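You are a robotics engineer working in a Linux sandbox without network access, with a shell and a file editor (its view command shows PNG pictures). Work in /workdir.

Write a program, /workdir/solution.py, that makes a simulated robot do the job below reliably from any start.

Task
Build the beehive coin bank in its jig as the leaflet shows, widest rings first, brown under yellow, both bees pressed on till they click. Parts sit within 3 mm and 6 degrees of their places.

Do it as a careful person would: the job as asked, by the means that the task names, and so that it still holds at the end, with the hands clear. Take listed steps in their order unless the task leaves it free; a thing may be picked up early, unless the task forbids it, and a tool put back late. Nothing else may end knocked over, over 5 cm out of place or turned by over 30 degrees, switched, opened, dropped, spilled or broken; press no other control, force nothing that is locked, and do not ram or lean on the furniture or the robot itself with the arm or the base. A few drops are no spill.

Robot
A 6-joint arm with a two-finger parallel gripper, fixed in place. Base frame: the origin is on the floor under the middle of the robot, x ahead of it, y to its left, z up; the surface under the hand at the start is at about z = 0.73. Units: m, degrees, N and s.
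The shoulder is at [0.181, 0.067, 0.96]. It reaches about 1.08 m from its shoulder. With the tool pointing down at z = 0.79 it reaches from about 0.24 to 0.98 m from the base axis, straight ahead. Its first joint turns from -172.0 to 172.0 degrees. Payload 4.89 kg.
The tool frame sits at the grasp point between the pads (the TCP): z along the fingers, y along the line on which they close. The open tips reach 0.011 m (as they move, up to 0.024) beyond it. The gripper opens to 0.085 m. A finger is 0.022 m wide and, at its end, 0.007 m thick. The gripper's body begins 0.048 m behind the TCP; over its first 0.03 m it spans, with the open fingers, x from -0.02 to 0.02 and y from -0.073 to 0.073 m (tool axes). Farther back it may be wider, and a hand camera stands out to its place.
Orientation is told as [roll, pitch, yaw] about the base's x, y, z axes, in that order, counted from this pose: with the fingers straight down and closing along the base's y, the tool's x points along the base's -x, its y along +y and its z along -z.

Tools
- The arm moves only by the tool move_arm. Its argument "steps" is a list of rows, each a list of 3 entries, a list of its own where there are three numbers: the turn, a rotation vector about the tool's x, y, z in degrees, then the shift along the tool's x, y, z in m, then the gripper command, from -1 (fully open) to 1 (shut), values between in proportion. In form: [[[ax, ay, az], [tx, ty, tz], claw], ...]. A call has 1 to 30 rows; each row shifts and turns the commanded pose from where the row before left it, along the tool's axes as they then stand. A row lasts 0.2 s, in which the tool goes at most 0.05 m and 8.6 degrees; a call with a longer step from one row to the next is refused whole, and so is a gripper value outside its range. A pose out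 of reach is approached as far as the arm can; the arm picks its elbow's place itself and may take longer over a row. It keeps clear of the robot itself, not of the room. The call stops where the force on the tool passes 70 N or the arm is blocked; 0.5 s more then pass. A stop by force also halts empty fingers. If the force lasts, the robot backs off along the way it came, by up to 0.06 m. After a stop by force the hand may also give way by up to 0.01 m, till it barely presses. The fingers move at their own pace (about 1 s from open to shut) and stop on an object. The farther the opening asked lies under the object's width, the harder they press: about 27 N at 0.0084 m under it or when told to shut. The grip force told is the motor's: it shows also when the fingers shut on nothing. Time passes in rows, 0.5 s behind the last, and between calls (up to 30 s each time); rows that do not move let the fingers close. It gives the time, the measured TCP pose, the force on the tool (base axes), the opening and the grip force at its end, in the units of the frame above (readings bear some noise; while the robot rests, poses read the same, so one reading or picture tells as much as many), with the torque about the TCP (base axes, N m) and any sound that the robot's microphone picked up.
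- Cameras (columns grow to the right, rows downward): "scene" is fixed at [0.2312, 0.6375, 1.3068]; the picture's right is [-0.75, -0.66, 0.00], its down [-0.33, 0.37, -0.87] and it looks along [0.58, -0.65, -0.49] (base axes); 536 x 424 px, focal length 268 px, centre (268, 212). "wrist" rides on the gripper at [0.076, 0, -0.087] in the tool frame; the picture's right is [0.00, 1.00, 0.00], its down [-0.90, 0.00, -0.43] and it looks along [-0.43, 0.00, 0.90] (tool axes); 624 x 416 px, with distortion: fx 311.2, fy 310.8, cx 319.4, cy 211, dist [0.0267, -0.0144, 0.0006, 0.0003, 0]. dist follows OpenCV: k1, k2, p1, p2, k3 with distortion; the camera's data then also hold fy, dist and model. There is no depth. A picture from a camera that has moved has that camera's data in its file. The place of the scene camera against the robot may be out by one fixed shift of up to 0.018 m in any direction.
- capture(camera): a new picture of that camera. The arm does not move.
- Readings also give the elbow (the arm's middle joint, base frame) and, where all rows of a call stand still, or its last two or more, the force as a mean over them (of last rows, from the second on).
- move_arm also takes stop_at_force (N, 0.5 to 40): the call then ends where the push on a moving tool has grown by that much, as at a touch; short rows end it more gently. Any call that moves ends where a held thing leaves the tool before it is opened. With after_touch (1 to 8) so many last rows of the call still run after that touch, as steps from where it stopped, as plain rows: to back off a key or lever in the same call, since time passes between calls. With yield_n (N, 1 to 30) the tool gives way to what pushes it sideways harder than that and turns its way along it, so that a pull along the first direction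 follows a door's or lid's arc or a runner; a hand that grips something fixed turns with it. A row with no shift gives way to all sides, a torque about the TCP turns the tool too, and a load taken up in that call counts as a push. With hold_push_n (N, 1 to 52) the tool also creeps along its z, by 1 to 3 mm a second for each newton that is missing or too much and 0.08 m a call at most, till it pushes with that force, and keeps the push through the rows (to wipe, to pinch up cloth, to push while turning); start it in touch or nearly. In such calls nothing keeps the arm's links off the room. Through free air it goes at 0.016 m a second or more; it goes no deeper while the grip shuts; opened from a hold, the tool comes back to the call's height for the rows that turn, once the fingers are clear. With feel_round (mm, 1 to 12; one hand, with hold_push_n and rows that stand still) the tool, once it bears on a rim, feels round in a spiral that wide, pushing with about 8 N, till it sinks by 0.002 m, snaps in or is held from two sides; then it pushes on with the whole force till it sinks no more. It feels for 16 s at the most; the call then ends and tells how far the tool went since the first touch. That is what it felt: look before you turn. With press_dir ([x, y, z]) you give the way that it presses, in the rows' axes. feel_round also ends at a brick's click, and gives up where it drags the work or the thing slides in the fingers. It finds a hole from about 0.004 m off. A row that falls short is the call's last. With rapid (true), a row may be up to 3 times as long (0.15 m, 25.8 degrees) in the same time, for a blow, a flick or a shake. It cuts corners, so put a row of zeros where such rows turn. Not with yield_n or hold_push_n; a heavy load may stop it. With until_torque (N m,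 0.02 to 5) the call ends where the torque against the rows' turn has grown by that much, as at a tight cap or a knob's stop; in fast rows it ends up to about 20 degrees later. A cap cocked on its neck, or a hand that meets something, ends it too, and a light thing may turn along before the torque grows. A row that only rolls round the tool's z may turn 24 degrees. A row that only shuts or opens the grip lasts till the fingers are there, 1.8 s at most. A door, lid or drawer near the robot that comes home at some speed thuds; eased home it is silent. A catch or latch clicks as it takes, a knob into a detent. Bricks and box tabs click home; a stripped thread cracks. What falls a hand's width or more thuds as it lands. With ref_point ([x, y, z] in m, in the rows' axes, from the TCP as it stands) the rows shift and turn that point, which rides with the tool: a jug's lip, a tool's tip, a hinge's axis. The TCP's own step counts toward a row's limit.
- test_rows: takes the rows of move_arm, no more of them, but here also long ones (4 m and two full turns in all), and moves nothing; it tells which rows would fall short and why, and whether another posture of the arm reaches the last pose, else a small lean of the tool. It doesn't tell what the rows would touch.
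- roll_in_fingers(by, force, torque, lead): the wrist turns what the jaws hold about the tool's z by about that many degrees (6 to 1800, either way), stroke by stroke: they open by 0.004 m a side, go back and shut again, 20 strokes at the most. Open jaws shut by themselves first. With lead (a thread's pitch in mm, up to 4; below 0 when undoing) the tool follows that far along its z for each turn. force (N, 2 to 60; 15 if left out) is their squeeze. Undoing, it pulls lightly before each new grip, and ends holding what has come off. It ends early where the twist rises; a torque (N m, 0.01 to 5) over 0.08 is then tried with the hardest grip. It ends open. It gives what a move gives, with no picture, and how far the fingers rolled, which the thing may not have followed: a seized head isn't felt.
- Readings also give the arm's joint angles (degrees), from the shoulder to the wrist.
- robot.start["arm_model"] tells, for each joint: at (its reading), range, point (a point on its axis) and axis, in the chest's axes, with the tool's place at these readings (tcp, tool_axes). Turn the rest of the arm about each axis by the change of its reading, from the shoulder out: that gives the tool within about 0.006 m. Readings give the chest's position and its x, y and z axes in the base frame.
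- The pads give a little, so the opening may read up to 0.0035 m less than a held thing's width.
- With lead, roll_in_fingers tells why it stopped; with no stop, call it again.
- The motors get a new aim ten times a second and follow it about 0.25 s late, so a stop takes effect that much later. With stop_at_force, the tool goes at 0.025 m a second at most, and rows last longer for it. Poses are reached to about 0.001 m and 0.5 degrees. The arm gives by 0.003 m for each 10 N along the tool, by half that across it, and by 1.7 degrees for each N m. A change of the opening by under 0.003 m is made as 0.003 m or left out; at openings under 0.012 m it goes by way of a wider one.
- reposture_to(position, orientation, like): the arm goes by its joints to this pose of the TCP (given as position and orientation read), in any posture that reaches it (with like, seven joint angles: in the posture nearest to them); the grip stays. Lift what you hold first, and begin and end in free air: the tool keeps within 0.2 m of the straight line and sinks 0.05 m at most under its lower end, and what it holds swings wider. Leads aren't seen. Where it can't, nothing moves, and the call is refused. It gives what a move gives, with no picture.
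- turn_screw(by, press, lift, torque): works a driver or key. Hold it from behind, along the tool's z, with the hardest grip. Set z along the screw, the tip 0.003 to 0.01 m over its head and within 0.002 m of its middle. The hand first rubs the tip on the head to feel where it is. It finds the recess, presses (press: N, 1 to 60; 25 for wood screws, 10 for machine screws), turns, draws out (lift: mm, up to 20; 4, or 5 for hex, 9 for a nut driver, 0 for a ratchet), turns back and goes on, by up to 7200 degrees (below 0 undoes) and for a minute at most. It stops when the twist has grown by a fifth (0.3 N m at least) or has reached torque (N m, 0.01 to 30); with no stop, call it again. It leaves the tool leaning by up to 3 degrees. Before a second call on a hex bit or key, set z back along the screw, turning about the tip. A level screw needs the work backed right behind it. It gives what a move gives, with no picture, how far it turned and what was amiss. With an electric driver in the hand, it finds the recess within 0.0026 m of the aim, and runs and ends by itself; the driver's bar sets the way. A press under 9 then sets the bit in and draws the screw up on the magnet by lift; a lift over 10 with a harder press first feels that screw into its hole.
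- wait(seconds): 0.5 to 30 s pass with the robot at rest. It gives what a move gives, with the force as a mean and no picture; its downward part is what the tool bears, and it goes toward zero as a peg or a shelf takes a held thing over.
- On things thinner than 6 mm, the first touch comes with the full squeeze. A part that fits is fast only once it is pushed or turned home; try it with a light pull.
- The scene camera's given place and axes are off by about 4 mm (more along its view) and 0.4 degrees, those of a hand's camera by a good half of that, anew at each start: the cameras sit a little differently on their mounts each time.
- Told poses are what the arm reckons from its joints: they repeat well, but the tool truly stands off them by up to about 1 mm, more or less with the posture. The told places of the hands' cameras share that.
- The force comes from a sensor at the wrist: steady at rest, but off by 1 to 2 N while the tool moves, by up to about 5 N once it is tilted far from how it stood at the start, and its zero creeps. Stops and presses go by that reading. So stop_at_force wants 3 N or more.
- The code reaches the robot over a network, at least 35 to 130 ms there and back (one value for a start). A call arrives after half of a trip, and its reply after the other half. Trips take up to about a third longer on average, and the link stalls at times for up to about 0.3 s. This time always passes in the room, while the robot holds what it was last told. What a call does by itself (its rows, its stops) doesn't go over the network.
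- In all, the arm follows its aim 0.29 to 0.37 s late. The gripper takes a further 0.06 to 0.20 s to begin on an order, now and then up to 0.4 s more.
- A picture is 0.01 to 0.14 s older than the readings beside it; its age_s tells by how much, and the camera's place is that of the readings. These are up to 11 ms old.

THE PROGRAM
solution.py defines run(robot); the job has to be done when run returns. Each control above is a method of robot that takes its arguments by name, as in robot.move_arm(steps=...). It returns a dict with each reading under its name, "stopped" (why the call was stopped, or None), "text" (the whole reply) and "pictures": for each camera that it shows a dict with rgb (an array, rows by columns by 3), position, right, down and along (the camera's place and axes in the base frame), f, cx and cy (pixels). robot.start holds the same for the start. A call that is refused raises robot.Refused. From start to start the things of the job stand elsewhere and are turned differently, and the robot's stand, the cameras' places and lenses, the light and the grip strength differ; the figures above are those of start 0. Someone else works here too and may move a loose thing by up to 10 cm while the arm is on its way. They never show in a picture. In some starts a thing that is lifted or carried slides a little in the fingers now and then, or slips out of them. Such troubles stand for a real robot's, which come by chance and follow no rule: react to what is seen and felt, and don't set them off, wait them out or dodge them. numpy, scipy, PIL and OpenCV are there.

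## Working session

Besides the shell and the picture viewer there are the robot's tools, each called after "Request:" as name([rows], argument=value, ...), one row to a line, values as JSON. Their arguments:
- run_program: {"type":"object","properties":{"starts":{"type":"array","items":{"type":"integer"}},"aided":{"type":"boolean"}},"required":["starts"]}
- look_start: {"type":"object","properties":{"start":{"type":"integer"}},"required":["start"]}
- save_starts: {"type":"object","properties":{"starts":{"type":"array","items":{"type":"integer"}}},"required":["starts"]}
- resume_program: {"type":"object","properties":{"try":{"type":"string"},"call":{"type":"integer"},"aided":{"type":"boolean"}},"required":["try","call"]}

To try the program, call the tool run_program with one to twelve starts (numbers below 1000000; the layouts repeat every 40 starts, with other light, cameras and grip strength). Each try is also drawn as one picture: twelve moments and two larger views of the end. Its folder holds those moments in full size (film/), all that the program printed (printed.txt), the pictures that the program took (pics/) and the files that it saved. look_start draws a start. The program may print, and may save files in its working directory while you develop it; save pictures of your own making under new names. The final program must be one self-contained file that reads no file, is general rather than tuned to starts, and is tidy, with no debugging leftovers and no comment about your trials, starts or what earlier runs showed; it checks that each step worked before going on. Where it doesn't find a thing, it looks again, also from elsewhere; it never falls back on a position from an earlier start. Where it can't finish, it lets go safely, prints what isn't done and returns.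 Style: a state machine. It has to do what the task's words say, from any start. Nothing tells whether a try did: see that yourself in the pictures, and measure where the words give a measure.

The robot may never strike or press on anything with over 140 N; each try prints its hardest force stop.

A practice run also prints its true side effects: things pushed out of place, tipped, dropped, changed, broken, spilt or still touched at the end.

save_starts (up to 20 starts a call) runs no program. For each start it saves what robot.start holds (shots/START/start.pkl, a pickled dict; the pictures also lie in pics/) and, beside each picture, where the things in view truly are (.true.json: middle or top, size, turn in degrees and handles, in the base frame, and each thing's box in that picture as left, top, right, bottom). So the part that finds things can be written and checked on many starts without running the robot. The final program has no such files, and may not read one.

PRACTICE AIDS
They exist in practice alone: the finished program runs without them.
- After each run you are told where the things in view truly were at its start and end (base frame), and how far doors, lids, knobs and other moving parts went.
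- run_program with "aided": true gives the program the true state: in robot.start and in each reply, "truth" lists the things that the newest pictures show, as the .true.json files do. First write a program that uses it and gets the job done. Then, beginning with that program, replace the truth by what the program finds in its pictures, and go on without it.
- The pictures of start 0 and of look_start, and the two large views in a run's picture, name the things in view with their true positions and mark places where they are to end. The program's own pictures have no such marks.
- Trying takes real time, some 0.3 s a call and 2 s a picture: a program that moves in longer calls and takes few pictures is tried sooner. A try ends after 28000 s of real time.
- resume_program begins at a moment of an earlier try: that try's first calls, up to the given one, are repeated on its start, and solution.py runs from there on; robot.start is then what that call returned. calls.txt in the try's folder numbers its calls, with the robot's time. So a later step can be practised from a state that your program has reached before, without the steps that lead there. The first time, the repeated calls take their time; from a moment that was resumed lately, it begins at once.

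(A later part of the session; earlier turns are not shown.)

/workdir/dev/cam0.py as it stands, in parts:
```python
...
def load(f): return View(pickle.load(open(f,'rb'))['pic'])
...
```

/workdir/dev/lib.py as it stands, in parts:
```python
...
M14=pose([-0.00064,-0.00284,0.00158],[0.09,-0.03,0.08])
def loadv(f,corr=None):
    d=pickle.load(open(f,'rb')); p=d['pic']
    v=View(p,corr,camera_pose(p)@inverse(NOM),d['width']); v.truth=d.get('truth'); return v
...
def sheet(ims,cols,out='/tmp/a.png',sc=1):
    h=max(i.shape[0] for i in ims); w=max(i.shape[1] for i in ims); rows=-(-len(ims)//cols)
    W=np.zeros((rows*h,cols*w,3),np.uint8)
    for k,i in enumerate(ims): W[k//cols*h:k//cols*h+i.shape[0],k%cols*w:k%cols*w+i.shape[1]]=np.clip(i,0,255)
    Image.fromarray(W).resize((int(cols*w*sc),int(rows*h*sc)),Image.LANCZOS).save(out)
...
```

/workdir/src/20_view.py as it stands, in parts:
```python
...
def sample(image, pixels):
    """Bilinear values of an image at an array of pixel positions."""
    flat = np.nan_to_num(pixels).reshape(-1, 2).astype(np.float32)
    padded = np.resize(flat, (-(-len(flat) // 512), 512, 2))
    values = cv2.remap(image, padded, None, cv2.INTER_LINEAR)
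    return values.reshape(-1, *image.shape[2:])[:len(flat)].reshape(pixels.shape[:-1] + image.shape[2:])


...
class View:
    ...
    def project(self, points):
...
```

```bash
cd /workdir && cat dev/ba0.py && cat dev/cam0.py && cat dev/mont.py dev/show.py dev/events.py && ls runs/005_start14 runs/007_start14 runs/008_start0 shots/0 shots/0/pics
```

```text
import sys; sys.path.insert(0,'/workdir/dev')
from cam0 import *
from scipy.optimize import least_squares
from scipy.ndimage import gaussian_filter1d
def seg(a,b,n,trim=0.003):
    a=np.array(a,float); b=np.array(b,float); L=np.linalg.norm(b-a); t=(b-a)/L
    s=np.linspace(trim,L-trim,n); return a+s[:,None]*t, np.tile([t[1],-t[0]],(n,1))
def circ(c,r,n,sign=-1):
    a=np.arange(n)*2*np.pi/n; d=np.stack([np.cos(a),np.sin(a)],1); return np.array(c)+r*d, sign*d
def ring(ap,wx,wy,hy,hr):
    R=ap/np.cos(np.pi/6); V=[(R*np.cos(a),R*np.sin(a)) for a in np.radians(30+60*np.arange(7))]
    parts=[seg(V[i],V[i+1],12,0.005) for i in range(6)]
    W=[(wx,wy),(wx,-wy),(-wx,-wy),(-wx,wy),(wx,wy)]
    parts+=[seg(W[i],W[i+1],8,0.0018) for i in range(4) if i%2==1 or wy>0.005]
    parts+=[circ((0,s*hy),hr,12) for s in (-1,1)]
    P=np.vstack([p for p,_ in parts]); N=np.vstack([n for _,n in parts])
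    return np.c_[P,np.zeros(len(P))], np.c_[N,np.zeros(len(P))]
def plinth(a,b,hx,hy,hr):
    W=[(a,b),(-a,b),(-a,-b),(a,-b),(a,b)]
    parts=[seg(W[i],W[i+1],25,0.009) for i in range(4)]+[circ((hx,s*hy),hr,12) for s in (-1,1)]
    P=np.vstack([p for p,_ in parts]); N=np.vstack([n for _,n in parts])
    return np.c_[P,np.zeros(len(P))], np.c_[N,np.zeros(len(P))]
def edges(v,P,N,T,rng,ref=None):
    uv=v.proj(P); t=v.proj(P+T*1e-4)-uv; n0=v.proj(P+N*1e-4)-uv
    t/=np.linalg.norm(t,axis=1,keepdims=True)+1e-12; n=np.stack([t[:,1],-t[:,0]],1); n*=np.sign((n*n0).sum(1))[:,None]
    s=np.arange(-rng-3,rng+3.01,0.25)
    prof=0
    for o in (-1,0,1):
        q=(uv[:,None]+s[None,:,None]*n[:,None]+o*0.7*t[:,None]).astype(np.float32)
        prof=prof+cv2.remap(v.img,q[...,0],q[...,1],cv2.INTER_LINEAR)/3
    g=np.linalg.norm(gaussian_filter1d(prof,2.5,axis=1,order=1),axis=2)*4
    ch=prof/(prof.sum(2,keepdims=True)+15)
    if ref is None: ref=np.median(ch[:,2],axis=0)
    m=np.exp(-((ch-ref)**2).sum(2)/(2*0.045**2))*(prof.sum(2)>70)
    sc=g*np.roll(m,9,1)*np.exp(-0.5*(s/(rng))**2)
    pk=(g>=np.roll(g,1,1))&(g>=np.roll(g,-1,1))&(np.abs(s)<=rng)
    sc=sc*pk; i=np.clip(sc.argmax(1),1,len(s)-2); k=np.arange(len(P))
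    a,b,c=g[k,i-1],g[k,i],g[k,i+1]; d=s[i]+0.25*0.5*(a-c)/np.minimum(a-2*b+c,-1e-6)
    h,w=v.img.shape[:2]
    ok=(sc[k,i]>4)&(uv[:,0]>5)&(uv[:,0]<w-6)&(uv[:,1]>5)&(uv[:,1]<h-6)&(((P-v.p)@v.R[:,2])>0.02)
    return uv+d[:,None]*n,n,ok
d='/workdir/runs/005_start14/'
views={i:load(d+f'v{i:02d}.pkl') for i in range(23)}
objs={'pl':(0.69,0,0.768),'Y0':(0.735,0.283,0.762),'B1':(0.798,0.172,0.762),'Y2':(0.65,0.172,0.762),'B2':(0.65,-0.172,0.762),'Y1':(0.798,-0.172,0.762),'Y3':(0.59,-0.283,0.762),'B3':(0.575,0.257,0.762),'roof':(0.572,0,0.762)}
use={'pl':[0,1,2,3,4,5,6,7,8,13],'Y0':[21,22],'B1':[22,8,11,20],'Y2':[20,3,4,0],'B2':[3,4,6],'Y1':[3,13,8],'Y3':[6],'B3':[19,20],'roof':[0,4,6,14,15,17]}
dims={'pl':[0.055,0.085,-0.036,0.068,0.0043],'Y0':[.0505,.037,.0133,.022,.0044],'B1':[.045,.032,.0133,.022,.0044],'Y2':[.04,.0265,.0133,.022,.0044],'B2':[.04,.0265,.0133,.022,.0044],'Y1':[.045,.032,.0133,.022,.0044],'Y3':[.035,.0215,.0133,.022,.0044],'B3':[.035,.0215,.0133,.022,.0044],'roof':[.0295,.0157,.002,.022,.0044]}
names=list(objs)
def unpack(x):
    m=x[:6]; o={}
    for j,nm in enumerate(names): o[nm]=x[6+9*j:15+9*j]
    return m,o,x[6+9*len(names):].reshape(-1,6)
def model(nm,q):
    P,N=(plinth if nm=='pl' else ring)(*q[4:]); Rz=Rot.from_rotvec([0,0,q[3]]).as_matrix()
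    N=N@Rz.T; return P@Rz.T+q[:3],N,np.cross([0,0,1.],N)
def dowel(v,q,r=0.0035):
    P=[];N=[]
    for sy in (-1,1):
        for z in np.linspace(0.01,0.11,14):
            c=q[:3]+np.array([-np.sin(q[3])*sy*0.022,np.cos(q[3])*sy*0.022,z]); e=v.p-c; e[2]=0; D=np.linalg.norm(e); e/=D; w=np.array([-e[1],e[0],0])
            for sg in (-1,1):
                n=e*r/D+sg*w*np.sqrt(1-(r/D)**2); P.append(c+r*n); N.append(n)
    return np.array(P),np.array(N),np.tile([0,0,1.],(len(P),1))
x=np.r_[np.zeros(6),np.concatenate([np.r_[objs[n],0,dims[n]] for n in names]),np.zeros(6*23)]
x[:3]=[-0.0005,0.0,0.0]
x0=x.copy()
for it,rng in enumerate([12,8,5,3,2,2]):
    m,o,pv=unpack(x); obs=[]
    for i,v in views.items(): v.mount(m+pv[i])
    for nm in names:
        for i in use[nm]:
            P,N,T=model(nm,o[nm]); e,n,ok=edges(views[i],P,N,T,rng); obs.append((nm,i,e,n,ok))
    free=np.zeros(len(x),bool); free[:6]=True
    if it>=1:
        for j in range(len(names)): free[6+9*j:10+9*j]=True
    if it>=3: free[:]=True
    def res(y,split=False):
        xx=x.copy(); xx[free]=y; m,o,pv=unpack(xx); out=[]
        for i,v in views.items(): v.mount(m+pv[i])
        md={nm:model(nm,o[nm])[0] for nm in names}
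        for nm,i,e,n,ok in obs: out.append(((views[i].proj(md[nm])-e)*n).sum(1)[ok])
        if split: return out
        pr=[(pv[:,:3]/0.0002).ravel()*0.5,(pv[:,3:]/0.0005).ravel()*0.5,np.array([(o[n][2]-0.762)/0.0003 for n in names if n!='pl'])]
        return np.concatenate(out+pr)
    r=least_squares(res,x[free],loss='soft_l1' if it<3 else 'cauchy',f_scale=0.4,x_scale=1e-3,max_nfev=8); x[free]=r.x
    print(it,np.median(np.abs(r.fun)),len(r.fun))
np.set_printoptions(precision=2,suppress=True,linewidth=150)
m,o,pv=unpack(x); print('mount',m[:3]*1000,np.degrees(m[3:]))
for nm in names: print(nm,(o[nm][:3]-objs[nm])*1000,np.degrees(o[nm][3]).round(2),o[nm][4:]*1000)
for i in range(23): print(i,pv[i,:3]*1000,np.degrees(pv[i,3:]))
pickle.dump((m,o,pv),open('/tmp/ba.pkl','wb'))
import numpy as np, cv2, pickle
from scipy.spatial.transform import Rotation as Rot
class View:
    def __init__(s, pic):
        s.rgb = np.asarray(pic['rgb']); s.img = s.rgb.astype(np.float32)
        M = np.array([pic['right'], pic['down'], pic['along']], float).T
        u,_,vt = np.linalg.svd(M); s.R0 = u@vt; s.p0 = np.array(pic['position'], float)
        s.fx = pic['f']; s.fy = pic.get('fy', pic['f']); s.cx = pic['cx']; s.cy = pic['cy']
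        s.dist = np.array(pic.get('dist', np.zeros(5)), float); s.mount(np.zeros(6))
    def mount(s, m):
        s.p = s.p0 + s.R0 @ m[:3]; s.R = s.R0 @ Rot.from_rotvec(m[3:6]).as_matrix()
        if len(m)>6: s.k=m[6:]
        else: s.k=np.zeros(3)
    def proj(s, P):
        q = (P - s.p) @ s.R
        x = q[...,0]/q[...,2]; y = q[...,1]/q[...,2]; r2 = x*x+y*y
        k1,k2,p1,p2,k3 = s.dist; g = 1+r2*(k1+r2*(k2+r2*k3))
        return np.stack([s.fx*(1+s.k[0])*(x*g+2*p1*x*y+p2*(r2+2*x*x))+s.cx+s.k[1], s.fy*(1+s.k[0])*(y*g+p1*(r2+2*y*y)+2*p2*x*y)+s.cy+s.k[2]], -1)
    def rect(s, c, z, half, res, ax=((0,1,0),(1,0,0))):
        t = np.arange(-half, half, res); U,V = np.meshgrid(t,t)
        P = np.array([c[0],c[1],z]) + U[...,None]*np.array(ax[0]) + V[...,None]*np.array(ax[1])
        uv = s.proj(P).astype(np.float32)
        return cv2.remap(s.rgb, uv[...,0], uv[...,1], cv2.INTER_CUBIC)
def load(f): return View(pickle.load(open(f,'rb'))['pic'])
def grid(im, half, res, step=0.01):
    im=im.copy(); n=im.shape[0]
    for k in np.arange(-np.floor(half/step), np.floor(half/step)+1):
        i=int(round((k*step+half)/res))
        if 0<=i<n: im[i,::4]=(255,0,255); im[::4,i]=(255,0,255)
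    return im
import sys, pickle, numpy as np
from PIL import Image
def load(f):
    if f.endswith('.pkl'):
        d=pickle.load(open(f,'rb')); return Image.fromarray(d['pic']['rgb'])
    return Image.open(f).convert('RGB')
if __name__=='__main__':
    out=sys.argv[1]; cols=int(sys.argv[2]); sc=float(sys.argv[3])
    ims=[load(f) for f in sys.argv[4:]]
    w=int(max(i.width for i in ims)*sc); h=int(max(i.height for i in ims)*sc)
    W=Image.new('RGB',(w*cols,h*((len(ims)+cols-1)//cols)))
    for i,im in enumerate(ims): W.paste(im.resize((int(im.width*sc),int(im.height*sc)),Image.LANCZOS),((i%cols)*w,(i//cols)*h))
    W.save(out)
import pickle,sys,numpy as np
L=pickle.load(open(sys.argv[1]+'/log.pkl','rb'))
for i in range(int(sys.argv[2])-1,min(len(L),int(sys.argv[3]))):
    name,tag,kw,r=L[i]
    pat=sys.argv[4] if len(sys.argv)>4 else None
    tr=[(t['centre'],t['yaw'],t['tilt']) for t in r.get('truth') or [] if pat and pat in t['name']]
    heard=[l for l in r['text'].split('\n') if l.startswith('heard')]
    if 'position' in r: print(i+1,r['clock'],r['position'],r['orientation'],r['wrist_force'],r['gripper_width'],r['finger_force'],*heard,(r['stopped'] or '')[11:45],*tr)
    else: print(i+1,name,*tr)
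import pickle,sys,numpy as np
from scipy.spatial.transform import Rotation as Rot
R0=np.diag([-1.,1,-1])
for d in sys.argv[1:]:
    L=pickle.load(open(d+'/log.pkl','rb')); print('==',d)
    prev={}; pos=None; rel0=None
    for i,(name,tag,kw,r) in enumerate(L):
        if 'position' in r: pos=np.array(r['position']); ori=r['orientation']; ff=r['finger_force']; clk=r['clock']
        heard=[l for l in r['text'].split('\n') if l.startswith('heard')]
        if (heard and 'snap' not in heard[0]) or (r.get('stopped') and 'as much' not in r['stopped']): print(i+1,clk,tag,pos,ori[2],r['gripper_width'],ff,heard,(r['stopped'] or '')[:50])
        if name=='capture':
            for t in r['truth']:
                n=t['name']; c=np.array(t['centre'])
                if n==tag and ff>5 and np.linalg.norm(c-pos)<0.06:
                    rel=np.r_[(c-pos)*1000,t['tilt'],(t['yaw']-ori[2]+90)%180-90]
                    if rel0 is not None and rel0[0]==n and rel0[2]>i-6 and (np.abs(rel-rel0[1])>1.6).any(): print('   slide',n,rel0[1].round(1),rel.round(1))
                    rel0=(n,rel,i)
                elif n in prev and n!='bee cap' and np.linalg.norm(c-prev[n])>0.003 and not(n!=tag and c[2]>0.77 and 'flower' not in n): print('   moved',i+1,n,'during',tag,prev[n],c,t['yaw'],t['tilt'])
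                prev[n]=c
runs/005_start14:
calls.txt
film
film.png
pics
printed.txt
solution.py
v00.pkl
v01.pkl
v02.pkl
v03.pkl
v04.pkl
v05.pkl
v06.pkl
v07.pkl
v08.pkl
v09.pkl
v10.pkl
v11.pkl
v12.pkl
v13.pkl
v14.pkl
v15.pkl
v16.pkl
v17.pkl
v18.pkl
v19.pkl
v20.pkl
v21.pkl
v22.pkl

runs/007_start14:
bee0.pkl
bee1.pkl
beee0.pkl
beee1.pkl
beeh0.pkl
beeh1.pkl
calls.txt
end0.pkl
end1.pkl
end2.pkl
end3.pkl
end4.pkl
end5.pkl
end6.pkl
end7.pkl
end8.pkl
film
film.png
fin.pkl
fl0.pkl
fl1.pkl
fle0.pkl
fle1.pkl
fles0.pkl
fles1.pkl
flh0.pkl
flh1.pkl
hover0.pkl
hover1.pkl
hover2.pkl
hover3.pkl
hover4.pkl
hover5.pkl
hover6.pkl
hover7.pkl
hover8.pkl
over0.pkl
over1.pkl
over2.pkl
over3.pkl
over4.pkl
over5.pkl
over6.pkl
over7.pkl
over8.pkl
pics
printed.txt
solution.py

runs/008_start0:
calls.txt
film
film.png
grip0_0.pkl
grip10_0.pkl
grip11_0.pkl
grip11_1.pkl
grip11_2.pkl
grip12_0.pkl
grip12_1.pkl
grip12_2.pkl
grip1_0.pkl
grip1_1.pkl
grip2_0.pkl
grip3_0.pkl
grip4_0.pkl
grip5_0.pkl
grip6_0.pkl
grip7_0.pkl
grip7_1.pkl
grip8_0.pkl
grip9_0.pkl
hover0_0.pkl
hover10_0.pkl
hover1_1.pkl
hover2_0.pkl
hover3_0.pkl
hover4_0.pkl
hover5_0.pkl
hover6_0.pkl
hover7_1.pkl
hover8_0.pkl
hover9_0.pkl
log.pkl
pics
printed.txt
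solution.py

shots/0:
pics
start.pkl

shots/0/pics:
000_scene.json
000_scene.png
000_scene.true.json
000_wrist.json
000_wrist.png
000_wrist.true.json
```

View /workdir/start0/pics/000_scene.png

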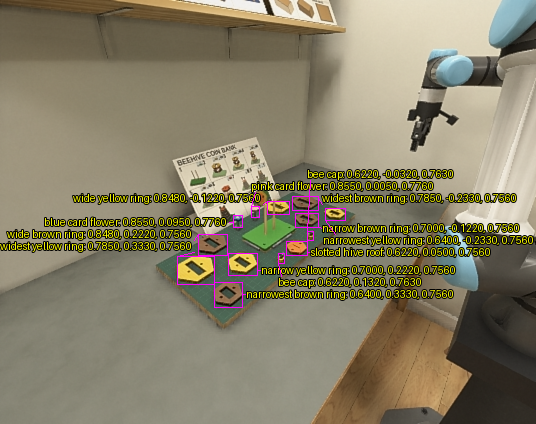

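View /workdir/start0/pics/000_wrist.png

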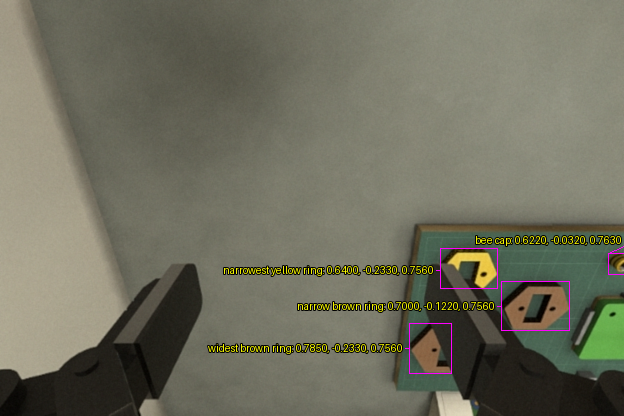

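```bash
cd /workdir && d=runs/007_start14; python3 dev/mont.py /tmp/a.png 3 0.8 $d/over0.pkl $d/hover0.pkl $d/end0.pkl $d/over7.pkl $d/hover7.pkl $d/end7.pkl $d/over8.pkl $d/hover8.pkl $d/end8.pkl; python3 dev/mont.py /tmp/b.png 3 0.8 $d/bee0.pkl $d/beeh0.pkl $d/beee0.pkl $d/bee1.pkl $d/beeh1.pkl $d/beee1.pkl $d/fl0.pkl $d/flh0.pkl $d/fle0.pkl $d/fl1.pkl $d/flh1.pkl $d/fin.pkl
```

```text
(no output)
```

View /tmp/a.png

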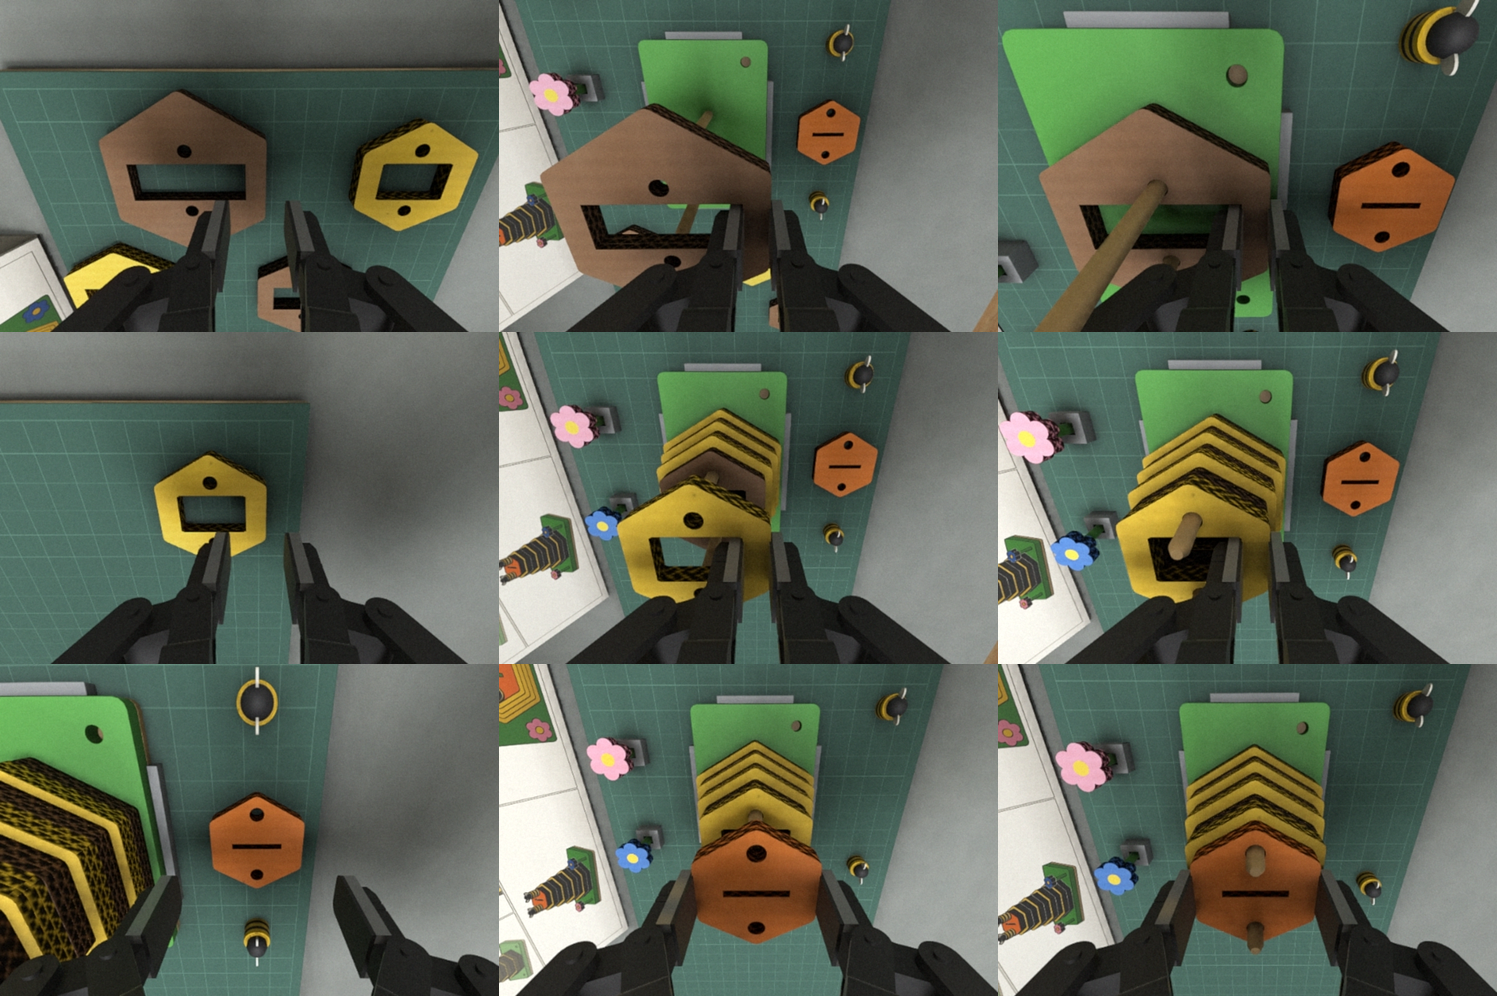

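View /tmp/b.png

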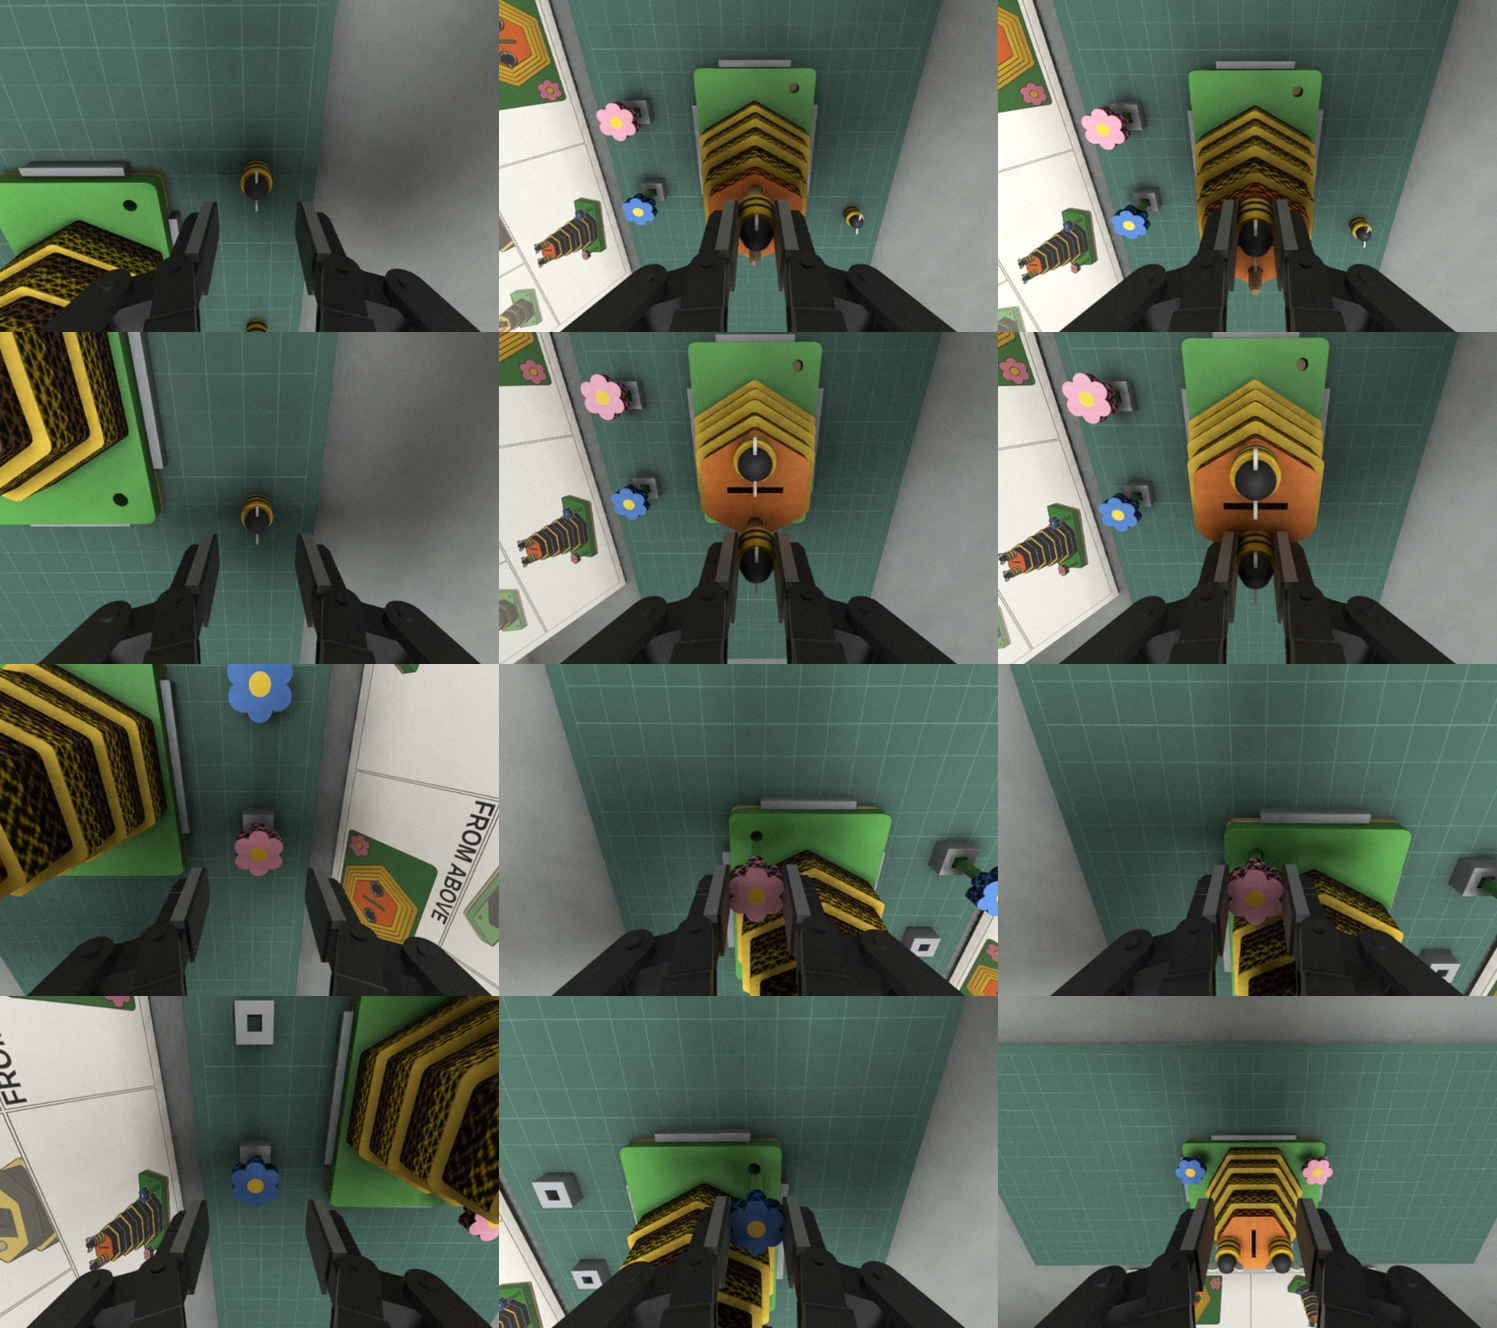

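```bash
cd /workdir && cat > /tmp/t.py <<'E'
import sys; sys.path.insert(0,'/workdir/dev')
from lib import *
ims=[]
for f,idx in [('runs/007_start14/end0.pkl',0),('runs/007_start14/bee0.pkl',0),('runs/007_start14/beeh0.pkl',1),('runs/007_start14/over8.pkl',2),('runs/007_start14/beee1.pkl',1)]:
    v=loadv(f,M14)
    bees=[t for t in v.truth if t['name']=='bee cap']
    for t in bees:
        c=np.array(t['centre'])-[0,0,0.013]; e=v.eye-c; a0=np.arctan2(e[1],e[0])
        el=np.degrees(np.arctan2(e[2],np.hypot(*e[:2])))
        if el>72 or np.linalg.norm(e)>0.2: continue
        a=a0+np.linspace(-1.2,1.2,120); z=np.linspace(0.026,-0.004,301)
        P=c+np.stack([0.01*np.cos(a)[None]+0*z[:,None],0.01*np.sin(a)[None]+0*z[:,None],z[:,None]+0*a[None]],-1)
        im=sample(v.image,v.project(P))*1.5
        im[10::50,:8]=(255,0,0); im[0::10,:3]=255
        ims.append(im); print(f,t['centre'],t['yaw'],t.get('size'),el)
sheet(ims,len(ims),sc=2)
L=pickle.load(open('runs/008_start0/log.pkl','rb'))
for n,tag,kw,r in L:
    if 'heard' in r['text']: print({k:v for k,v in r.items() if k not in('truth','text')}); break
E
python3 /tmp/t.py
```

```text
runs/007_start14/end0.pkl [0.572, -0.082, 0.763] -90.0 [0.018, 0.018, 0.026] 59.66895588677935
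runs/007_start14/bee0.pkl [0.572, -0.082, 0.763] -90.0 [0.018, 0.018, 0.026] 63.40321226800409
runs/007_start14/beeh0.pkl [0.689, -0.022, 0.908] -90.0 [0.018, 0.018, 0.026] 55.21641326946522
runs/007_start14/beee1.pkl [0.69, 0.022, 0.891] -90.0 [0.018, 0.018, 0.026] 54.58604361549448
{'stopped': None, 'clock': 265.0, 'position': [0.7397, 0.028, 0.905], 'orientation': [0.0, -0.1, 90.2], 'wrist_force': [-1.2, 0.6, 13.0], 'torque': [-0.03, 0.01, 0.03], 'gripper_width': 0.0184, 'finger_force': 26.8, 'joint angles': [-9.0, 30.9, 0.0, 86.1, 116.9, 89.9, -99.2], 'elbow': [0.277, -0.027, 1.3248], "joints allow a turn about the tool's z of": [270.0, -70.0], 'chest position': [-0.0003, -0.0001, 0.96], 'chest axes': [[1.0, 0.0, 0.0003], [0.0, 1.0, 0.0], [-0.0003, 0.0, 1.0]], 'heard': 'snap'}
```

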